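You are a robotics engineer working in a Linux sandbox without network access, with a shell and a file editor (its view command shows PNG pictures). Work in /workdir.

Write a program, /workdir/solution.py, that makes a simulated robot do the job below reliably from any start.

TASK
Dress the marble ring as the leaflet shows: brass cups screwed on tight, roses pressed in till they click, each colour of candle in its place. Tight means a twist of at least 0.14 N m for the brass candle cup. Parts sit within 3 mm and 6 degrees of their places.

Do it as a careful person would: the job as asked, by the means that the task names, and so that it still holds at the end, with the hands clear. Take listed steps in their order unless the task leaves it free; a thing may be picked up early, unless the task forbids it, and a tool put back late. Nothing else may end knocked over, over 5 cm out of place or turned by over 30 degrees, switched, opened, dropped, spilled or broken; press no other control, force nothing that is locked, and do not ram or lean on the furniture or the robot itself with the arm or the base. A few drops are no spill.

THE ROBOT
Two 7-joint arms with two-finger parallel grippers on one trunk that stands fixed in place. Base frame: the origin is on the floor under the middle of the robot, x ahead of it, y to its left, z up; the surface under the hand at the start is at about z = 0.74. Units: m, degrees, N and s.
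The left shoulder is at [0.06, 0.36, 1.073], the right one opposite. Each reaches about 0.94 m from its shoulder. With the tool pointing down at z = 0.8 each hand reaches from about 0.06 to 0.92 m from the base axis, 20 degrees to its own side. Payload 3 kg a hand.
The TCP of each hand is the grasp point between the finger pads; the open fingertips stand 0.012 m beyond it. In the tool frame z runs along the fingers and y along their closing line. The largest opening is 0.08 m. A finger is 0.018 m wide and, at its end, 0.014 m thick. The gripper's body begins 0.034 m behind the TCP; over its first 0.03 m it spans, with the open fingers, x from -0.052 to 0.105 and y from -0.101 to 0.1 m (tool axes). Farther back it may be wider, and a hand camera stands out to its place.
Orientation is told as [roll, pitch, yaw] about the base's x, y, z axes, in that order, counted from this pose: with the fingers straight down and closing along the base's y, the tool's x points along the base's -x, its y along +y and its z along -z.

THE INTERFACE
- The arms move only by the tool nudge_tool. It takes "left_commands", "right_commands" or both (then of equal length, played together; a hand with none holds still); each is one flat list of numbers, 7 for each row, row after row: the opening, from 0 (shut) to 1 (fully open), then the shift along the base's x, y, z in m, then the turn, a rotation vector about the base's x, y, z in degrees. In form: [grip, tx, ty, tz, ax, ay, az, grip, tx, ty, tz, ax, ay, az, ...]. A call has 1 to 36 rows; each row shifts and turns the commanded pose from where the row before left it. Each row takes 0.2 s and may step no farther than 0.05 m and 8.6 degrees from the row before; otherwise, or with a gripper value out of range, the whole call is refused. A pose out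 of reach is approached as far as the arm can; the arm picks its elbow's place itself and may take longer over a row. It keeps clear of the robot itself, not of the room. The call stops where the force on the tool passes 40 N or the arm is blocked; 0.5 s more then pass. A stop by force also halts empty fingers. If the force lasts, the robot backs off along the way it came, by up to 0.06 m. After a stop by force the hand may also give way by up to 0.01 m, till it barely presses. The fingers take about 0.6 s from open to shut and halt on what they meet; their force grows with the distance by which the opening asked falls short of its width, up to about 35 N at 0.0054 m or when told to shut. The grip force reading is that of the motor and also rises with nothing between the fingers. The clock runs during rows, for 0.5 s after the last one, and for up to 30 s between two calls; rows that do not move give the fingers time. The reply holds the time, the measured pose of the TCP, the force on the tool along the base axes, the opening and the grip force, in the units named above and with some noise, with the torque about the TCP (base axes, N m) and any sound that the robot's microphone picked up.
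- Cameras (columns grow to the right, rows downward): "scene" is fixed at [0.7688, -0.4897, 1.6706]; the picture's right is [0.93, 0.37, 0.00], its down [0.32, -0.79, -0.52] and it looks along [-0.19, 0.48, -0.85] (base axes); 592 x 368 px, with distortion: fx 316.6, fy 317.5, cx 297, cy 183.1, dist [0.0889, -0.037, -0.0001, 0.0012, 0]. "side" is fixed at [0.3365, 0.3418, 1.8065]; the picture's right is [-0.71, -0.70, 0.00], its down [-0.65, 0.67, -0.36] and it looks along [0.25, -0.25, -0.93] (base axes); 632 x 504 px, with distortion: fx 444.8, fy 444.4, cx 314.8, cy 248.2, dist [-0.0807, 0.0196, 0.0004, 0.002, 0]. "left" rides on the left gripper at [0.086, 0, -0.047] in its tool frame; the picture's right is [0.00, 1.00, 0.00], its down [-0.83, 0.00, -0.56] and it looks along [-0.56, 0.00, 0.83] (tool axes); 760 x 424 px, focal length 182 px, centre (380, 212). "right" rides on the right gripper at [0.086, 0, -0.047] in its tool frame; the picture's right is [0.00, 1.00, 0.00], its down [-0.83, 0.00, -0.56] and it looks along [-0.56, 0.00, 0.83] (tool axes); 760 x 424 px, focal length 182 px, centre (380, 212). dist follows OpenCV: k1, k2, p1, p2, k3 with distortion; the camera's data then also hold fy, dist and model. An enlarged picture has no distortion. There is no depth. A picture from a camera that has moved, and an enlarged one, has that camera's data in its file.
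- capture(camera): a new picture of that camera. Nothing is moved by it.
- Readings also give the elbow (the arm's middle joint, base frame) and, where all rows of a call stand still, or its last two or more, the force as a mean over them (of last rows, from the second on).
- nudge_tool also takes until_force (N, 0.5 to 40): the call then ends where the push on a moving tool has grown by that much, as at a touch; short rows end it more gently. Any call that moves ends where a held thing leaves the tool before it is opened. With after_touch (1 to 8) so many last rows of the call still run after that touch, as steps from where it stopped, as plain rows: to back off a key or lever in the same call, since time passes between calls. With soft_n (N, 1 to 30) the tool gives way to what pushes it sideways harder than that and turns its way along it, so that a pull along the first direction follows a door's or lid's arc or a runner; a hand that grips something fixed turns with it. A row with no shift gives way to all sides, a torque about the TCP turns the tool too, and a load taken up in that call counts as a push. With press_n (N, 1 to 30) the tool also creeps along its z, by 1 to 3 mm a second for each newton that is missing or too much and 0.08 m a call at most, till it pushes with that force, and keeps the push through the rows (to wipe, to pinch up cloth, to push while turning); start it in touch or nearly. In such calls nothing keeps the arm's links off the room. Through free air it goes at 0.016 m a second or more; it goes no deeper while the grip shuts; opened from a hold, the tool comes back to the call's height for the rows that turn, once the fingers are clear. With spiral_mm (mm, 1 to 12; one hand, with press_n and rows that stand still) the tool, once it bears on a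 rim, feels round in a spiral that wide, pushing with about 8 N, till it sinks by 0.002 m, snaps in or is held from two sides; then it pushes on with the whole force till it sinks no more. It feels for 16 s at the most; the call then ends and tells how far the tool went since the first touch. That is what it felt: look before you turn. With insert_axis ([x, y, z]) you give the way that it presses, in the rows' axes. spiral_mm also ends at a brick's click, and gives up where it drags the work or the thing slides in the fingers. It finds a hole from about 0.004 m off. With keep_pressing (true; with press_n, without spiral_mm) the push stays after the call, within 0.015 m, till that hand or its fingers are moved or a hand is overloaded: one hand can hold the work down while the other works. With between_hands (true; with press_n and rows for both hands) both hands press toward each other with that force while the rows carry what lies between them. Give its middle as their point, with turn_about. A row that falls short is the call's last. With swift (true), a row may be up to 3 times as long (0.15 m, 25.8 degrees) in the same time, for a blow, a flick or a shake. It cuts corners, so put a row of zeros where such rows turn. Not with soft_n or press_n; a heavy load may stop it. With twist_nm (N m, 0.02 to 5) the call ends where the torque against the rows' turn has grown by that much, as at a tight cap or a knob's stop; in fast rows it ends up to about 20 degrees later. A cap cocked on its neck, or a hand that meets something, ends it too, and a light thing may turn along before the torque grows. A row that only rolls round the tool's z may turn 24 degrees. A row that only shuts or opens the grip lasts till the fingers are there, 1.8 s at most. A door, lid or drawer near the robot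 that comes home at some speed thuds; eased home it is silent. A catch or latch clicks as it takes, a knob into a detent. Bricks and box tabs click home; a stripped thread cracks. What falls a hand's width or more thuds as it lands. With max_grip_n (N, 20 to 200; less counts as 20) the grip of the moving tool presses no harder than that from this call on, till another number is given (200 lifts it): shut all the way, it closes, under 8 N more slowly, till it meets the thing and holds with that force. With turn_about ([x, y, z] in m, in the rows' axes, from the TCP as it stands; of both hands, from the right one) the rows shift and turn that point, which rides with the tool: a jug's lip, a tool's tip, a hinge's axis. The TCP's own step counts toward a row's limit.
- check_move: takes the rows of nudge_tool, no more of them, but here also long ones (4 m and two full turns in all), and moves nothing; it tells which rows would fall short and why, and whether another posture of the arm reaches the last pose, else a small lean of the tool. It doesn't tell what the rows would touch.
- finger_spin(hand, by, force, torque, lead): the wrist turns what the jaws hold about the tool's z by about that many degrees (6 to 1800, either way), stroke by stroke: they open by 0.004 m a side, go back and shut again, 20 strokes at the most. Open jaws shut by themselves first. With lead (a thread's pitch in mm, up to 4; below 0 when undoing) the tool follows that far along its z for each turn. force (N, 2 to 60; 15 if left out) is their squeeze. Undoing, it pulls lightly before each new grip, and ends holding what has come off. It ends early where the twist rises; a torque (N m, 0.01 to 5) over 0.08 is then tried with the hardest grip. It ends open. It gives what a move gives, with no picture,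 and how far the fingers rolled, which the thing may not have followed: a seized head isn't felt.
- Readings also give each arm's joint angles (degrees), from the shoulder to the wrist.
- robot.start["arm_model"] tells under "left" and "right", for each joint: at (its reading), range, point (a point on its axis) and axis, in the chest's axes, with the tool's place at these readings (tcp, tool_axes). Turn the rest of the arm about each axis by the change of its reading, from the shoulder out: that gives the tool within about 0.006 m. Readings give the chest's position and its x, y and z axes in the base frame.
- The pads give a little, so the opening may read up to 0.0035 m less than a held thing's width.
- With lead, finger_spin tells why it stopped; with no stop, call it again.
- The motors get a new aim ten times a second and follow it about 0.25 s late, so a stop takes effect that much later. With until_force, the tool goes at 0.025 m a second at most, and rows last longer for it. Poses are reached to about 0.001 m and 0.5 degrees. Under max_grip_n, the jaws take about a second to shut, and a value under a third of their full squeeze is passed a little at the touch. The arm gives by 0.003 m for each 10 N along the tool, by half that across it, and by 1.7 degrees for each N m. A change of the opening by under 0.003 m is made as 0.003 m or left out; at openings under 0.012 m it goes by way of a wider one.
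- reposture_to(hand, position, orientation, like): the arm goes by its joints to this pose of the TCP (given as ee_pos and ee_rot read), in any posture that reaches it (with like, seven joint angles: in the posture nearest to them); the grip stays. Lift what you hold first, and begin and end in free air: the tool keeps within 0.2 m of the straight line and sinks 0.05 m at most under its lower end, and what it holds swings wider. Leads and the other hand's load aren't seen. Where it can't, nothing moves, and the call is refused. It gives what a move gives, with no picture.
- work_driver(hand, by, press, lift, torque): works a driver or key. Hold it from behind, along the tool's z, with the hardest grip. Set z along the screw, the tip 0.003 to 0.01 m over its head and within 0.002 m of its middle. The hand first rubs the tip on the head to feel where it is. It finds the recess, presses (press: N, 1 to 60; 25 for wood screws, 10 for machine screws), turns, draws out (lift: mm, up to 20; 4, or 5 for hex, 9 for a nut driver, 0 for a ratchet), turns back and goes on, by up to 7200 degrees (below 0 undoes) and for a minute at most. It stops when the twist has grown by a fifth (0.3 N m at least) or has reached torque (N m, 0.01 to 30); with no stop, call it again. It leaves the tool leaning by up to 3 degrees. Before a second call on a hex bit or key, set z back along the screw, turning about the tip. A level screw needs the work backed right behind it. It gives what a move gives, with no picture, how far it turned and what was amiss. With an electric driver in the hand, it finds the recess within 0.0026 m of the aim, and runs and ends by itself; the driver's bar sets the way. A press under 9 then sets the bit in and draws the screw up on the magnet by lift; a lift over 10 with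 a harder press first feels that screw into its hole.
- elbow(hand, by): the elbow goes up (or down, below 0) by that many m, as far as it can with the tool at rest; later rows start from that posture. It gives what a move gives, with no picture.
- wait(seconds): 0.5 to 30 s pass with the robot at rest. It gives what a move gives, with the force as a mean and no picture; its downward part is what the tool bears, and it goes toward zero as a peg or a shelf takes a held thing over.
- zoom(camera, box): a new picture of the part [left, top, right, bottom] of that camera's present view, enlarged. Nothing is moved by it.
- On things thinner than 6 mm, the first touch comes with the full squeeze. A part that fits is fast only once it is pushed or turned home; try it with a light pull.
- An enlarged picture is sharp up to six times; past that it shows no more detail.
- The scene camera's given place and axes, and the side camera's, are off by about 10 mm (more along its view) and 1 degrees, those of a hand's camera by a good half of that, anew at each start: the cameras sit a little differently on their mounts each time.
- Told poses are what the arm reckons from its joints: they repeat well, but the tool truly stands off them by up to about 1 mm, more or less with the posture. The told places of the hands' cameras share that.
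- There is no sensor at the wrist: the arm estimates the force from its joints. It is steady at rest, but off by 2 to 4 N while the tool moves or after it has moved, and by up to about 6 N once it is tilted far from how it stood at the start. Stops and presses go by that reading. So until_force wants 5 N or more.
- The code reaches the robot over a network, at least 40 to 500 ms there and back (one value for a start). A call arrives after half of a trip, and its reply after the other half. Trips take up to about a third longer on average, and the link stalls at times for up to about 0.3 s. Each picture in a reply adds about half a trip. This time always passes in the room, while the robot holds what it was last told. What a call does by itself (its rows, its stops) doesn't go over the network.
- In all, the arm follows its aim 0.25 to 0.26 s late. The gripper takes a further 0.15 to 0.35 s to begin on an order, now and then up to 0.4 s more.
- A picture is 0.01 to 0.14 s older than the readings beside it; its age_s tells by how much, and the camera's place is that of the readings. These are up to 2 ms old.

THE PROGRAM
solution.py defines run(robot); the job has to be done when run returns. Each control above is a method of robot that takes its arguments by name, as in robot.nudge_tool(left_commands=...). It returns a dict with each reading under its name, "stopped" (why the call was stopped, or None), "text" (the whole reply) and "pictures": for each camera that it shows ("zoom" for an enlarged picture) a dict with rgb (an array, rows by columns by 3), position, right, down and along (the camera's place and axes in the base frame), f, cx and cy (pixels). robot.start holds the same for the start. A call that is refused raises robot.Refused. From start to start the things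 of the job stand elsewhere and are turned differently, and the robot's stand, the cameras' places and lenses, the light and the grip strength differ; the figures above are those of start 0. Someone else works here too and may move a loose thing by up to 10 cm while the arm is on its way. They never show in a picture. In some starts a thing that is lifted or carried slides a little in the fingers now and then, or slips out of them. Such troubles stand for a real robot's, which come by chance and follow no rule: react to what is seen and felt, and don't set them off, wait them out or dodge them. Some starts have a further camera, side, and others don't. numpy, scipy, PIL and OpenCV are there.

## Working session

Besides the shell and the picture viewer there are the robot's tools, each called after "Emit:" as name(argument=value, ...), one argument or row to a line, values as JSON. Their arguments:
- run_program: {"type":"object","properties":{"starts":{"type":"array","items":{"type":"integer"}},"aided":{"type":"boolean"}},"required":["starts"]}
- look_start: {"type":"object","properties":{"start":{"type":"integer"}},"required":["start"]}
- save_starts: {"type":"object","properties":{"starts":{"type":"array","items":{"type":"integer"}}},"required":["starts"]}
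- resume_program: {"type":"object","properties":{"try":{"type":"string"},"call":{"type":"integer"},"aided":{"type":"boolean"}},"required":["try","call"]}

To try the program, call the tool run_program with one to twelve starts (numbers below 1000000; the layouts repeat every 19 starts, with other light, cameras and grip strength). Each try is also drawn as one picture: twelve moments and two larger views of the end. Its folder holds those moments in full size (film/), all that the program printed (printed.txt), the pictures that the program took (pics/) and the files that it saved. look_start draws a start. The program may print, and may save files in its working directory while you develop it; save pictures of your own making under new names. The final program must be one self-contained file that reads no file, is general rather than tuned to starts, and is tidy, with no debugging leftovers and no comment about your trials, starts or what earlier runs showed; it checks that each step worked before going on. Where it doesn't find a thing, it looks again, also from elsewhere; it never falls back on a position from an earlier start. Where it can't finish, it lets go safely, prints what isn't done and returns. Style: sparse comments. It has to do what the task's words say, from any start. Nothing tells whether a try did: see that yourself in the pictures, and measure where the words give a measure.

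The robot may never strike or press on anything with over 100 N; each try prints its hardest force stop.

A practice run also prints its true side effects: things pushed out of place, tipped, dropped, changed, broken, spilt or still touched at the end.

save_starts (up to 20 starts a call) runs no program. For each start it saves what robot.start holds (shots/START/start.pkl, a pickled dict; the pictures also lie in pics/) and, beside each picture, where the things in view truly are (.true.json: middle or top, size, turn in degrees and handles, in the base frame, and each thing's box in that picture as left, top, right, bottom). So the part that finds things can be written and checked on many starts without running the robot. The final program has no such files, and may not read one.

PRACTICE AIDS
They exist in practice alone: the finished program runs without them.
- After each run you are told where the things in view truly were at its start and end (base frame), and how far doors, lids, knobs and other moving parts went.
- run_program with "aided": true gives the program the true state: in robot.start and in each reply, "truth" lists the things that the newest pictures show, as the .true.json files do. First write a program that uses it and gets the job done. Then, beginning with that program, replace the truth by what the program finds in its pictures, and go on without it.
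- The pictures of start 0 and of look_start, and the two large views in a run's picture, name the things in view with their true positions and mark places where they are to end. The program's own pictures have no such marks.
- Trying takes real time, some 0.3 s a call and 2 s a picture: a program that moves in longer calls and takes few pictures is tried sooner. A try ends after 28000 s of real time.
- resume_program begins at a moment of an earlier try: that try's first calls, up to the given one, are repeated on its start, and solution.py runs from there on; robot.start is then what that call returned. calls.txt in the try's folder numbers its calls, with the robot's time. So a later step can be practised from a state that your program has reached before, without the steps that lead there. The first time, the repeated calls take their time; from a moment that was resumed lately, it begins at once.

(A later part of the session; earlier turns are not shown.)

Emit:
run_program(
  starts=[11,12,13,14,15,16,17,18,2],
  aided=true,
)

```text
start 11: the program ran to its end; ended at 1134 s after 492 calls; force stops 1, the hardest at 40 N; side effects: none; picture: runs/018_start11/film.png
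truly, at the start (base frame, m): red dinner candle middle [0.695, -0.41, 0.776], turned 7.0 degrees; yellow dinner candle middle [0.621, -0.235, 0.796], turned -113.0 degrees; green dinner candle middle [0.555, -0.39, 0.806], turned -113.0 degrees; purple dinner candle middle [0.599, -0.287, 0.816], turned -113.0 degrees; brass candle cup middle [0.524, 0.085, 0.755], turned -130.0 degrees; brass candle cup middle [0.694, 0.145, 0.755], turned 57.0 degrees; brass candle cup middle [0.341, -0.284, 0.755], turned 79.0 degrees; brass candle cup middle [0.464, -0.217, 0.755], turned 16.0 degrees; pink wax rose middle [0.384, 0.077, 0.757], turned 150.0 degrees; pink wax rose middle [0.494, 0.288, 0.757], turned -95.0 degrees; pink wax rose middle [0.493, 0.174, 0.757], turned 149.0 degrees; pink wax rose middle [0.709, 0.254, 0.757], turned -164.0 degrees; candle block middle [0.588, -0.312, 0.757], turned -113.0 degrees; rose rack middle [0.63, 0.2, 0.75], turned -90.0 degrees; yellow wax cake wedge middle [0.525, -0.565, 0.763], turned 110.0 degrees; leaflet middle [0.848, -0.087, 0.873], turned -86.0 degrees
truly, at the end (base frame, m): red dinner candle middle [0.531, -0.005, 0.813], turned 8.0 degrees; yellow dinner candle middle [0.642, -0.007, 0.823], turned -99.0 degrees; green dinner candle middle [0.64, -0.117, 0.833], turned -126.0 degrees; purple dinner candle middle [0.529, -0.116, 0.843], turned -138.0 degrees; brass candle cup middle [0.532, -0.005, 0.779], turned -90.0 degrees; brass candle cup middle [0.642, -0.007, 0.779], turned 51.0 degrees; brass candle cup middle [0.64, -0.117, 0.779], turned 138.0 degrees; brass candle cup middle [0.53, -0.115, 0.779], turned 20.0 degrees; pink wax rose middle [0.585, -0.139, 0.769], turned -44.0 degrees; pink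 wax rose middle [0.664, -0.062, 0.769], turned 149.0 degrees; pink wax rose middle [0.508, -0.06, 0.769], turned 63.0 degrees; pink wax rose middle [0.587, 0.017, 0.769], turned -168.0 degrees; yellow wax cake wedge middle [0.525, -0.565, 0.763], turned 110.0 degrees; pink wax cake wedge middle [0.52, -0.665, 0.763], turned 80.0 degrees; candle block middle [0.588, -0.312, 0.757], turned -113.0 degrees; cream centre candle middle [0.625, -0.56, 0.785], turned -90.0 degrees
The ring is dressed.

start 12: the program ran to its end; ended at 1157 s after 535 calls; force stops 1, the hardest at 40 N; side effects: none; picture: runs/018_start12/film.png
truly, at the start (base frame, m): red dinner candle middle [0.707, -0.22, 0.776], turned 33.0 degrees; yellow dinner candle middle [0.612, -0.24, 0.796], turned -82.0 degrees; green dinner candle middle [0.636, -0.406, 0.806], turned -82.0 degrees; purple dinner candle middle [0.62, -0.295, 0.816], turned -82.0 degrees; brass candle cup middle [0.621, 0.275, 0.755], turned 4.0 degrees; brass candle cup middle [0.441, 0.263, 0.755], turned 175.0 degrees; brass candle cup middle [0.432, -0.07, 0.755], turned 152.0 degrees; brass candle cup middle [0.756, -0.432, 0.755], turned -36.0 degrees; pink wax rose middle [0.448, 0.118, 0.757], turned -13.0 degrees; pink wax rose middle [0.766, 0.12, 0.757], turned -83.0 degrees; pink wax rose middle [0.609, 0.21, 0.757], turned 101.0 degrees; pink wax rose middle [0.437, 0.201, 0.757], turned 110.0 degrees; candle block middle [0.624, -0.323, 0.757], turned -82.0 degrees; rose rack middle [0.68, 0.2, 0.75], turned -90.0 degrees; marble ring middle [0.634, -0.06, 0.756], turned -90.0 degrees; yellow wax cake wedge middle [0.575, -0.565, 0.763], turned 110.0 degrees
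truly, at the end (base frame, m): red dinner candle middle [0.577, -0.009, 0.813], turned 31.0 degrees; yellow dinner candle middle [0.688, -0.01, 0.823], turned -30.0 degrees; green dinner candle middle [0.687, -0.12, 0.833], turned -55.0 degrees; purple dinner candle middle [0.578, -0.119, 0.843], turned -39.0 degrees; brass candle cup middle [0.688, -0.01, 0.779], turned 26.0 degrees; brass candle cup middle [0.578, -0.009, 0.779], turned 120.0 degrees; brass candle cup middle [0.578, -0.119, 0.779], turned 131.0 degrees; brass candle cup middle [0.688, -0.12, 0.779], turned -53.0 degrees; pink wax rose middle [0.711, -0.065, 0.769], turned 80.0 degrees; pink wax rose middle [0.633, -0.142, 0.769], turned -62.0 degrees; pink wax rose middle [0.555, -0.064, 0.769], turned 1.0 degrees; pink wax rose middle [0.633, 0.014, 0.769], turned 93.0 degrees; yellow wax cake wedge middle [0.575, -0.565, 0.763], turned 110.0 degrees; candle block middle [0.624, -0.323, 0.757], turned -82.0 degrees; pink wax cake wedge middle [0.57, -0.665, 0.763], turned 80.0 degrees; cream centre candle middle [0.675, -0.56, 0.785], turned -90.0 degrees
Setback: the cup is not where it was.
The ring is dressed.

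start 13: the program ran to its end; ended at 1042 s after 474 calls; force stops 0; side effects: none; picture: runs/018_start13/film.png
truly, at the start (base frame, m): red dinner candle middle [0.53, -0.399, 0.776], turned 35.0 degrees; yellow dinner candle middle [0.657, -0.246, 0.796], turned -92.0 degrees; green dinner candle middle [0.652, -0.414, 0.806], turned -92.0 degrees; purple dinner candle middle [0.655, -0.302, 0.816], turned -92.0 degrees; brass candle cup middle [0.503, 0.137, 0.755], turned 5.0 degrees; brass candle cup middle [0.386, 0.084, 0.755], turned -134.0 degrees; brass candle cup middle [0.736, -0.213, 0.755], turned 153.0 degrees; brass candle cup middle [0.459, -0.3, 0.755], turned 93.0 degrees; pink wax rose middle [0.662, 0.356, 0.757], turned 20.0 degrees; pink wax rose middle [0.437, -0.006, 0.757], turned -52.0 degrees; pink wax rose middle [0.561, 0.116, 0.757], turned 47.0 degrees; pink wax rose middle [0.623, 0.089, 0.757], turned -167.0 degrees; marble ring middle [0.634, -0.06, 0.756], turned -90.0 degrees; yellow wax cake wedge middle [0.575, -0.565, 0.763], turned 110.0 degrees; rose rack middle [0.68, 0.2, 0.75], turned -90.0 degrees; leaflet middle [0.881, 0.052, 0.873], turned -91.0 degrees
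truly, at the end (base frame, m): red dinner candle middle [0.579, -0.005, 0.813], turned 35.0 degrees; yellow dinner candle middle [0.689, -0.004, 0.823], turned -139.0 degrees; green dinner candle middle [0.691, -0.114, 0.833], turned -125.0 degrees; purple dinner candle middle [0.58, -0.116, 0.843], turned -142.0 degrees; brass candle cup middle [0.579, -0.005, 0.779], turned 8.0 degrees; brass candle cup middle [0.69, -0.003, 0.779], turned -158.0 degrees; brass candle cup middle [0.691, -0.114, 0.779], turned -8.0 degrees; brass candle cup middle [0.581, -0.115, 0.779], turned 98.0 degrees; pink wax rose middle [0.557, -0.06, 0.769], turned 21.0 degrees; pink wax rose middle [0.636, -0.137, 0.769], turned 110.0 degrees; pink wax rose middle [0.634, 0.019, 0.769], turned 33.0 degrees; pink wax rose middle [0.713, -0.058, 0.769], turned -86.0 degrees; yellow wax cake wedge middle [0.575, -0.565, 0.763], turned 110.0 degrees; pink wax cake wedge middle [0.57, -0.665, 0.763], turned 80.0 degrees; candle block middle [0.654, -0.33, 0.757], turned -92.0 degrees; cream centre candle middle [0.675, -0.56, 0.785], turned -90.0 degrees
The ring is dressed.

start 14: the program ran to its end; ended at 1135 s after 490 calls; force stops 0; side effects: none; picture: runs/018_start14/film.png
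truly, at the start (base frame, m): red dinner candle middle [0.611, -0.317, 0.776], turned 88.0 degrees; yellow dinner candle middle [0.69, -0.298, 0.796], turned -91.0 degrees; green dinner candle middle [0.686, -0.466, 0.806], turned -91.0 degrees; purple dinner candle middle [0.689, -0.354, 0.816], turned -91.0 degrees; brass candle cup middle [0.51, 0.098, 0.755], turned 159.0 degrees; brass candle cup middle [0.748, 0.085, 0.755], turned 98.0 degrees; brass candle cup middle [0.605, -0.265, 0.755], turned 25.0 degrees; brass candle cup middle [0.496, -0.347, 0.755], turned -180.0 degrees; pink wax rose middle [0.568, 0.092, 0.757], turned 177.0 degrees; pink wax rose middle [0.773, 0.189, 0.757], turned -59.0 degrees; pink wax rose middle [0.589, 0.039, 0.757], turned 53.0 degrees; pink wax rose middle [0.481, 0.012, 0.757], turned -141.0 degrees; rose rack middle [0.68, 0.15, 0.75], turned -90.0 degrees; marble ring middle [0.634, -0.11, 0.756], turned -90.0 degrees; candle block middle [0.688, -0.382, 0.757], turned -91.0 degrees; yellow wax cake wedge middle [0.575, -0.615, 0.763], turned 110.0 degrees
truly, at the end (base frame, m): red dinner candle middle [0.58, -0.055, 0.813], turned 124.0 degrees; yellow dinner candle middle [0.69, -0.054, 0.823], turned -96.0 degrees; green dinner candle middle [0.689, -0.165, 0.833], turned -119.0 degrees; purple dinner candle middle [0.58, -0.165, 0.843], turned -137.0 degrees; brass candle cup middle [0.58, -0.054, 0.779], turned 161.0 degrees; brass candle cup middle [0.691, -0.055, 0.779], turned 103.0 degrees; brass candle cup middle [0.69, -0.165, 0.779], turned -66.0 degrees; brass candle cup middle [0.58, -0.165, 0.779], turned -179.0 degrees; pink wax rose middle [0.557, -0.11, 0.769], turned 94.0 degrees; pink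 wax rose middle [0.636, -0.032, 0.769], turned -63.0 degrees; pink wax rose middle [0.635, -0.188, 0.769], turned 97.0 degrees; pink wax rose middle [0.713, -0.11, 0.769], turned -47.0 degrees; yellow wax cake wedge middle [0.575, -0.615, 0.763], turned 110.0 degrees; pink wax cake wedge middle [0.57, -0.715, 0.763], turned 80.0 degrees
The ring is dressed.

start 15: the program ran to its end; ended at 1140 s after 479 calls; force stops 0; side effects: none; picture: runs/018_start15/film.png
truly, at the start (base frame, m): red dinner candle middle [0.676, -0.193, 0.776], turned -43.0 degrees; yellow dinner candle middle [0.73, -0.136, 0.796], turned -90.0 degrees; green dinner candle middle [0.73, -0.304, 0.806], turned -90.0 degrees; purple dinner candle middle [0.73, -0.192, 0.816], turned -90.0 degrees; brass candle cup middle [0.444, 0.21, 0.755], turned -81.0 degrees; brass candle cup middle [0.798, 0.183, 0.755], turned -108.0 degrees; brass candle cup middle [0.51, 0.13, 0.755], turned -69.0 degrees; brass candle cup middle [0.888, -0.237, 0.755], turned 163.0 degrees; pink wax rose middle [0.796, 0.277, 0.757], turned -10.0 degrees; pink wax rose middle [0.564, 0.326, 0.757], turned 4.0 degrees; pink wax rose middle [0.562, 0.243, 0.757], turned -61.0 degrees; pink wax rose middle [0.666, 0.207, 0.757], turned -38.0 degrees; candle block middle [0.73, -0.22, 0.757], turned -90.0 degrees; rose rack middle [0.73, 0.3, 0.75], turned -90.0 degrees; marble ring middle [0.684, 0.04, 0.756], turned -90.0 degrees; yellow wax cake wedge middle [0.625, -0.465, 0.763], turned 110.0 degrees
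truly, at the end (base frame, m): red dinner candle middle [0.627, 0.097, 0.813], turned -110.0 degrees; yellow dinner candle middle [0.737, 0.095, 0.823], turned -69.0 degrees; green dinner candle middle [0.736, -0.014, 0.833], turned -123.0 degrees; purple dinner candle middle [0.626, -0.013, 0.843], turned -137.0 degrees; brass candle cup middle [0.628, 0.097, 0.779], turned -80.0 degrees; brass candle cup middle [0.738, 0.095, 0.779], turned -106.0 degrees; brass candle cup middle [0.626, -0.013, 0.779], turned -66.0 degrees; brass candle cup middle [0.736, -0.015, 0.779], turned 175.0 degrees; pink wax rose middle [0.76, 0.04, 0.769], turned -108.0 degrees; pink wax rose middle [0.683, 0.119, 0.769], turned -4.0 degrees; pink wax rose middle [0.604, 0.042, 0.769], turned -149.0 degrees; pink wax rose middle [0.681, -0.037, 0.769], turned -46.0 degrees; yellow wax cake wedge middle [0.625, -0.465, 0.763], turned 110.0 degrees; pink wax cake wedge middle [0.62, -0.565, 0.763], turned 80.0 degrees
The ring is dressed.

start 16: the program ran to its end; ended at 1562 s after 632 calls; force stops 0; side effects: none; picture: runs/018_start16/film.png
truly, at the start (base frame, m): red dinner candle middle [0.805, -0.318, 0.776], turned 110.0 degrees; yellow dinner candle middle [0.703, -0.169, 0.796], turned -96.0 degrees; green dinner candle middle [0.685, -0.336, 0.806], turned -96.0 degrees; purple dinner candle middle [0.697, -0.225, 0.816], turned -96.0 degrees; brass candle cup middle [0.577, 0.353, 0.755], turned -108.0 degrees; brass candle cup middle [0.662, 0.326, 0.755], turned 139.0 degrees; brass candle cup middle [0.801, -0.177, 0.755], turned -176.0 degrees; brass candle cup middle [0.573, -0.156, 0.755], turned -13.0 degrees; pink wax rose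 middle [0.585, 0.136, 0.757], turned 8.0 degrees; pink wax rose middle [0.775, 0.421, 0.757], turned 70.0 degrees; pink wax rose middle [0.597, 0.252, 0.757], turned -49.0 degrees; pink wax rose middle [0.525, 0.131, 0.757], turned -33.0 degrees; candle block middle [0.694, -0.253, 0.757], turned -96.0 degrees; yellow wax cake wedge middle [0.625, -0.515, 0.763], turned 110.0 degrees; rose rack middle [0.73, 0.25, 0.75], turned -90.0 degrees; cream centre candle middle [0.725, -0.51, 0.785], turned -90.0 degrees
truly, at the end (base frame, m): red dinner candle middle [0.627, 0.047, 0.813], turned 77.0 degrees; yellow dinner candle middle [0.738, 0.046, 0.823], turned -127.0 degrees; green dinner candle middle [0.738, -0.064, 0.833], turned -125.0 degrees; purple dinner candle middle [0.628, -0.064, 0.843], turned -140.0 degrees; brass candle cup middle [0.738, 0.047, 0.779], turned -104.0 degrees; brass candle cup middle [0.628, 0.046, 0.779], turned 141.0 degrees; brass candle cup middle [0.739, -0.063, 0.779], turned -125.0 degrees; brass candle cup middle [0.629, -0.064, 0.779], turned -11.0 degrees; pink wax rose middle [0.605, -0.009, 0.769], turned -72.0 degrees; pink wax rose middle [0.682, 0.069, 0.769], turned 59.0 degrees; pink wax rose middle [0.761, -0.008, 0.769], turned -122.0 degrees; pink wax rose middle [0.684, -0.087, 0.769], turned 124.0 degrees; yellow wax cake wedge middle [0.625, -0.515, 0.763], turned 110.0 degrees; pink wax cake wedge middle [0.62, -0.615, 0.763], turned 80.0 degrees
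Setback: the rose is not where it was.
The ring is dressed.

start 17: the program ran to its end; ended at 1311 s after 548 calls; force stops 0; side effects: none; picture: runs/018_start17/film.png
truly, at the start (base frame, m): red dinner candle middle [0.544, -0.209, 0.776], turned -123.0 degrees; yellow dinner candle middle [0.75, -0.154, 0.796], turned -115.0 degrees; green dinner candle middle [0.68, -0.307, 0.806], turned -115.0 degrees; purple dinner candle middle [0.726, -0.205, 0.816], turned -115.0 degrees; brass candle cup middle [0.641, 0.235, 0.755], turned -6.0 degrees; brass candle cup middle [0.785, 0.193, 0.755], turned -83.0 degrees; brass candle cup middle [0.481, -0.029, 0.755], turned -103.0 degrees; brass candle cup middle [0.825, -0.341, 0.755], turned -121.0 degrees; pink wax rose middle [0.536, 0.295, 0.757], turned -147.0 degrees; pink wax rose middle [0.868, 0.46, 0.757], turned 87.0 degrees; pink wax rose middle [0.813, 0.381, 0.757], turned -16.0 degrees; pink wax rose middle [0.599, 0.458, 0.757], turned 144.0 degrees; candle block middle [0.715, -0.231, 0.757], turned -115.0 degrees; yellow wax cake wedge middle [0.625, -0.465, 0.763], turned 110.0 degrees; cream centre candle middle [0.725, -0.46, 0.785], turned -90.0 degrees; marble ring middle [0.684, 0.04, 0.756], turned -90.0 degrees
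truly, at the end (base frame, m): red dinner candle middle [0.632, 0.096, 0.813], turned -162.0 degrees; yellow dinner candle middle [0.742, 0.095, 0.823], turned -73.0 degrees; green dinner candle middle [0.741, -0.015, 0.833], turned -123.0 degrees; purple dinner candle middle [0.631, -0.015, 0.843], turned -137.0 degrees; brass candle cup middle [0.632, 0.095, 0.779], turned -2.0 degrees; brass candle cup middle [0.632, -0.015, 0.779], turned -87.0 degrees; brass candle cup middle [0.742, 0.095, 0.779], turned -107.0 degrees; brass candle cup middle [0.742, -0.015, 0.779], turned -120.0 degrees; pink wax rose middle [0.687, 0.118, 0.769], turned -156.0 degrees; pink wax rose middle [0.765, 0.04, 0.769], turned 83.0 degrees; pink wax rose middle [0.687, -0.038, 0.769], turned 16.0 degrees; pink wax rose middle [0.609, 0.04, 0.769], turned 82.0 degrees; yellow wax cake wedge middle [0.625, -0.465, 0.763], turned 110.0 degrees; pink wax cake wedge middle [0.62, -0.565, 0.763], turned 80.0 degrees
Setback: the rose did not click.
The ring is dressed.

start 18: the program ran to its end; ended at 2051 s after 930 calls; force stops 0; side effects: none; picture: runs/018_start18/film.png
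truly, at the start (base frame, m): red dinner candle middle [0.766, -0.37, 0.776], turned 89.0 degrees; yellow dinner candle middle [0.668, -0.227, 0.796], turned -98.0 degrees; green dinner candle middle [0.645, -0.394, 0.806], turned -98.0 degrees; purple dinner candle middle [0.66, -0.283, 0.816], turned -98.0 degrees; brass candle cup middle [0.81, 0.228, 0.755], turned 180.0 degrees; brass candle cup middle [0.548, 0.198, 0.755], turned 19.0 degrees; brass candle cup middle [0.55, -0.287, 0.755], turned -71.0 degrees; brass candle cup middle [0.435, -0.185, 0.755], turned -133.0 degrees; pink wax rose middle [0.698, 0.102, 0.757], turned -40.0 degrees; pink wax rose middle [0.513, 0.366, 0.757], turned -28.0 degrees; pink wax rose middle [0.536, 0.128, 0.757], turned 125.0 degrees; pink wax rose middle [0.761, 0.276, 0.757], turned -95.0 degrees; marble ring middle [0.584, -0.06, 0.756], turned -90.0 degrees; rose rack middle [0.63, 0.2, 0.75], turned -90.0 degrees; yellow wax cake wedge middle [0.525, -0.565, 0.763], turned 110.0 degrees; cream centre candle middle [0.625, -0.56, 0.785], turned -90.0 degrees
truly, at the end (base frame, m): red dinner candle middle [0.766, -0.37, 0.776], turned 89.0 degrees; yellow dinner candle middle [0.668, -0.227, 0.796], turned -98.0 degrees; green dinner candle middle [0.645, -0.394, 0.806], turned -98.0 degrees; purple dinner candle middle [0.66, -0.283, 0.816], turned -98.0 degrees; brass candle cup middle [0.641, -0.114, 0.779], turned -174.0 degrees; brass candle cup middle [0.526, -0.009, 0.779], turned -31.0 degrees; brass candle cup middle [0.636, -0.004, 0.779], turned -64.0 degrees; brass candle cup middle [0.531, -0.119, 0.779], turned -126.0 degrees; pink wax rose middle [0.662, -0.058, 0.769], turned -146.0 degrees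; pink wax rose middle [0.456, 0.139, 0.757], turned -139.0 degrees; pink wax rose middle [0.58, 0.017, 0.769], turned 61.0 degrees; pink wax rose middle [0.506, -0.065, 0.769], turned -157.0 degrees; yellow wax cake wedge middle [0.525, -0.565, 0.763], turned 110.0 degrees; pink wax cake wedge middle [0.52, -0.665, 0.763], turned 80.0 degrees; cream centre candle middle [0.625, -0.56, 0.785], turned -90.0 degrees; candle block middle [0.656, -0.31, 0.757], turned -98.0 degrees
Setback: no cup can be reached.
Setback: the cup is not where it was.
Setback: no cup can be reached.
Setback: the rose is not where it was.
Setback: the rose did not click.
Setback: no rose can be reached.
Setback: no rose can be reached.
Setback: no rose can be reached.
Setback: no rose can be reached.
Setback: no rose can be reached.
Setback: no rose can be reached.
Setback: no rose can be reached.
Setback: no rose can be reached.
Setback: no rose can be reached.
Setback: no rose can be reached.
Setback: no rose can be reached.
Setback: no rose can be reached.
Not done: 1 x rose.
Not done: 1 x purple candle.
Not done: 1 x green candle.
Not done: 1 x yellow candle.
Not done: 1 x red candle.

start 2: the program ran to its end; ended at 1045 s after 484 calls; force stops 0; side effects: none; picture: runs/018_start2/film.png
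truly, at the start (base frame, m): red dinner candle middle [0.543, 0.004, 0.776], turned 92.0 degrees; yellow dinner candle middle [0.628, -0.125, 0.796], turned -73.0 degrees; green dinner candle middle [0.677, -0.286, 0.806], turned -73.0 degrees; purple dinner candle middle [0.645, -0.179, 0.816], turned -73.0 degrees; brass candle cup middle [0.846, 0.269, 0.755], turned 118.0 degrees; brass candle cup middle [0.804, 0.199, 0.755], turned -25.0 degrees; brass candle cup middle [0.464, -0.134, 0.755], turned -108.0 degrees; brass candle cup middle [0.641, -0.397, 0.755], turned 79.0 degrees; pink wax rose middle [0.542, 0.279, 0.757], turned 121.0 degrees; pink wax rose middle [0.67, 0.291, 0.757], turned 165.0 degrees; pink wax rose middle [0.59, 0.391, 0.757], turned -172.0 degrees; pink wax rose middle [0.621, 0.187, 0.757], turned 56.0 degrees; candle block middle [0.653, -0.206, 0.757], turned -73.0 degrees; rose rack middle [0.73, 0.3, 0.75], turned -90.0 degrees; marble ring middle [0.684, 0.04, 0.756], turned -90.0 degrees; yellow wax cake wedge middle [0.625, -0.465, 0.763], turned 110.0 degrees
truly, at the end (base frame, m): red dinner candle middle [0.632, 0.093, 0.813], turned 92.0 degrees; yellow dinner candle middle [0.741, 0.087, 0.823], turned -4.0 degrees; green dinner candle middle [0.737, -0.022, 0.833], turned -54.0 degrees; purple dinner candle middle [0.627, -0.018, 0.843], turned -40.0 degrees; brass candle cup middle [0.741, 0.088, 0.779], turned 125.0 degrees; brass candle cup middle [0.631, 0.092, 0.779], turned -35.0 degrees; brass candle cup middle [0.626, -0.018, 0.779], turned -79.0 degrees; brass candle cup middle [0.737, -0.022, 0.779], turned 159.0 degrees; pink wax rose middle [0.681, -0.043, 0.769], turned 128.0 degrees; pink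 wax rose middle [0.687, 0.113, 0.769], turned 175.0 degrees; pink wax rose middle [0.606, 0.038, 0.769], turned 83.0 degrees; pink wax rose middle [0.762, 0.032, 0.769], turned -18.0 degrees; yellow wax cake wedge middle [0.625, -0.465, 0.763], turned 110.0 degrees; pink wax cake wedge middle [0.62, -0.565, 0.763], turned 80.0 degrees
The ring is dressed.
```

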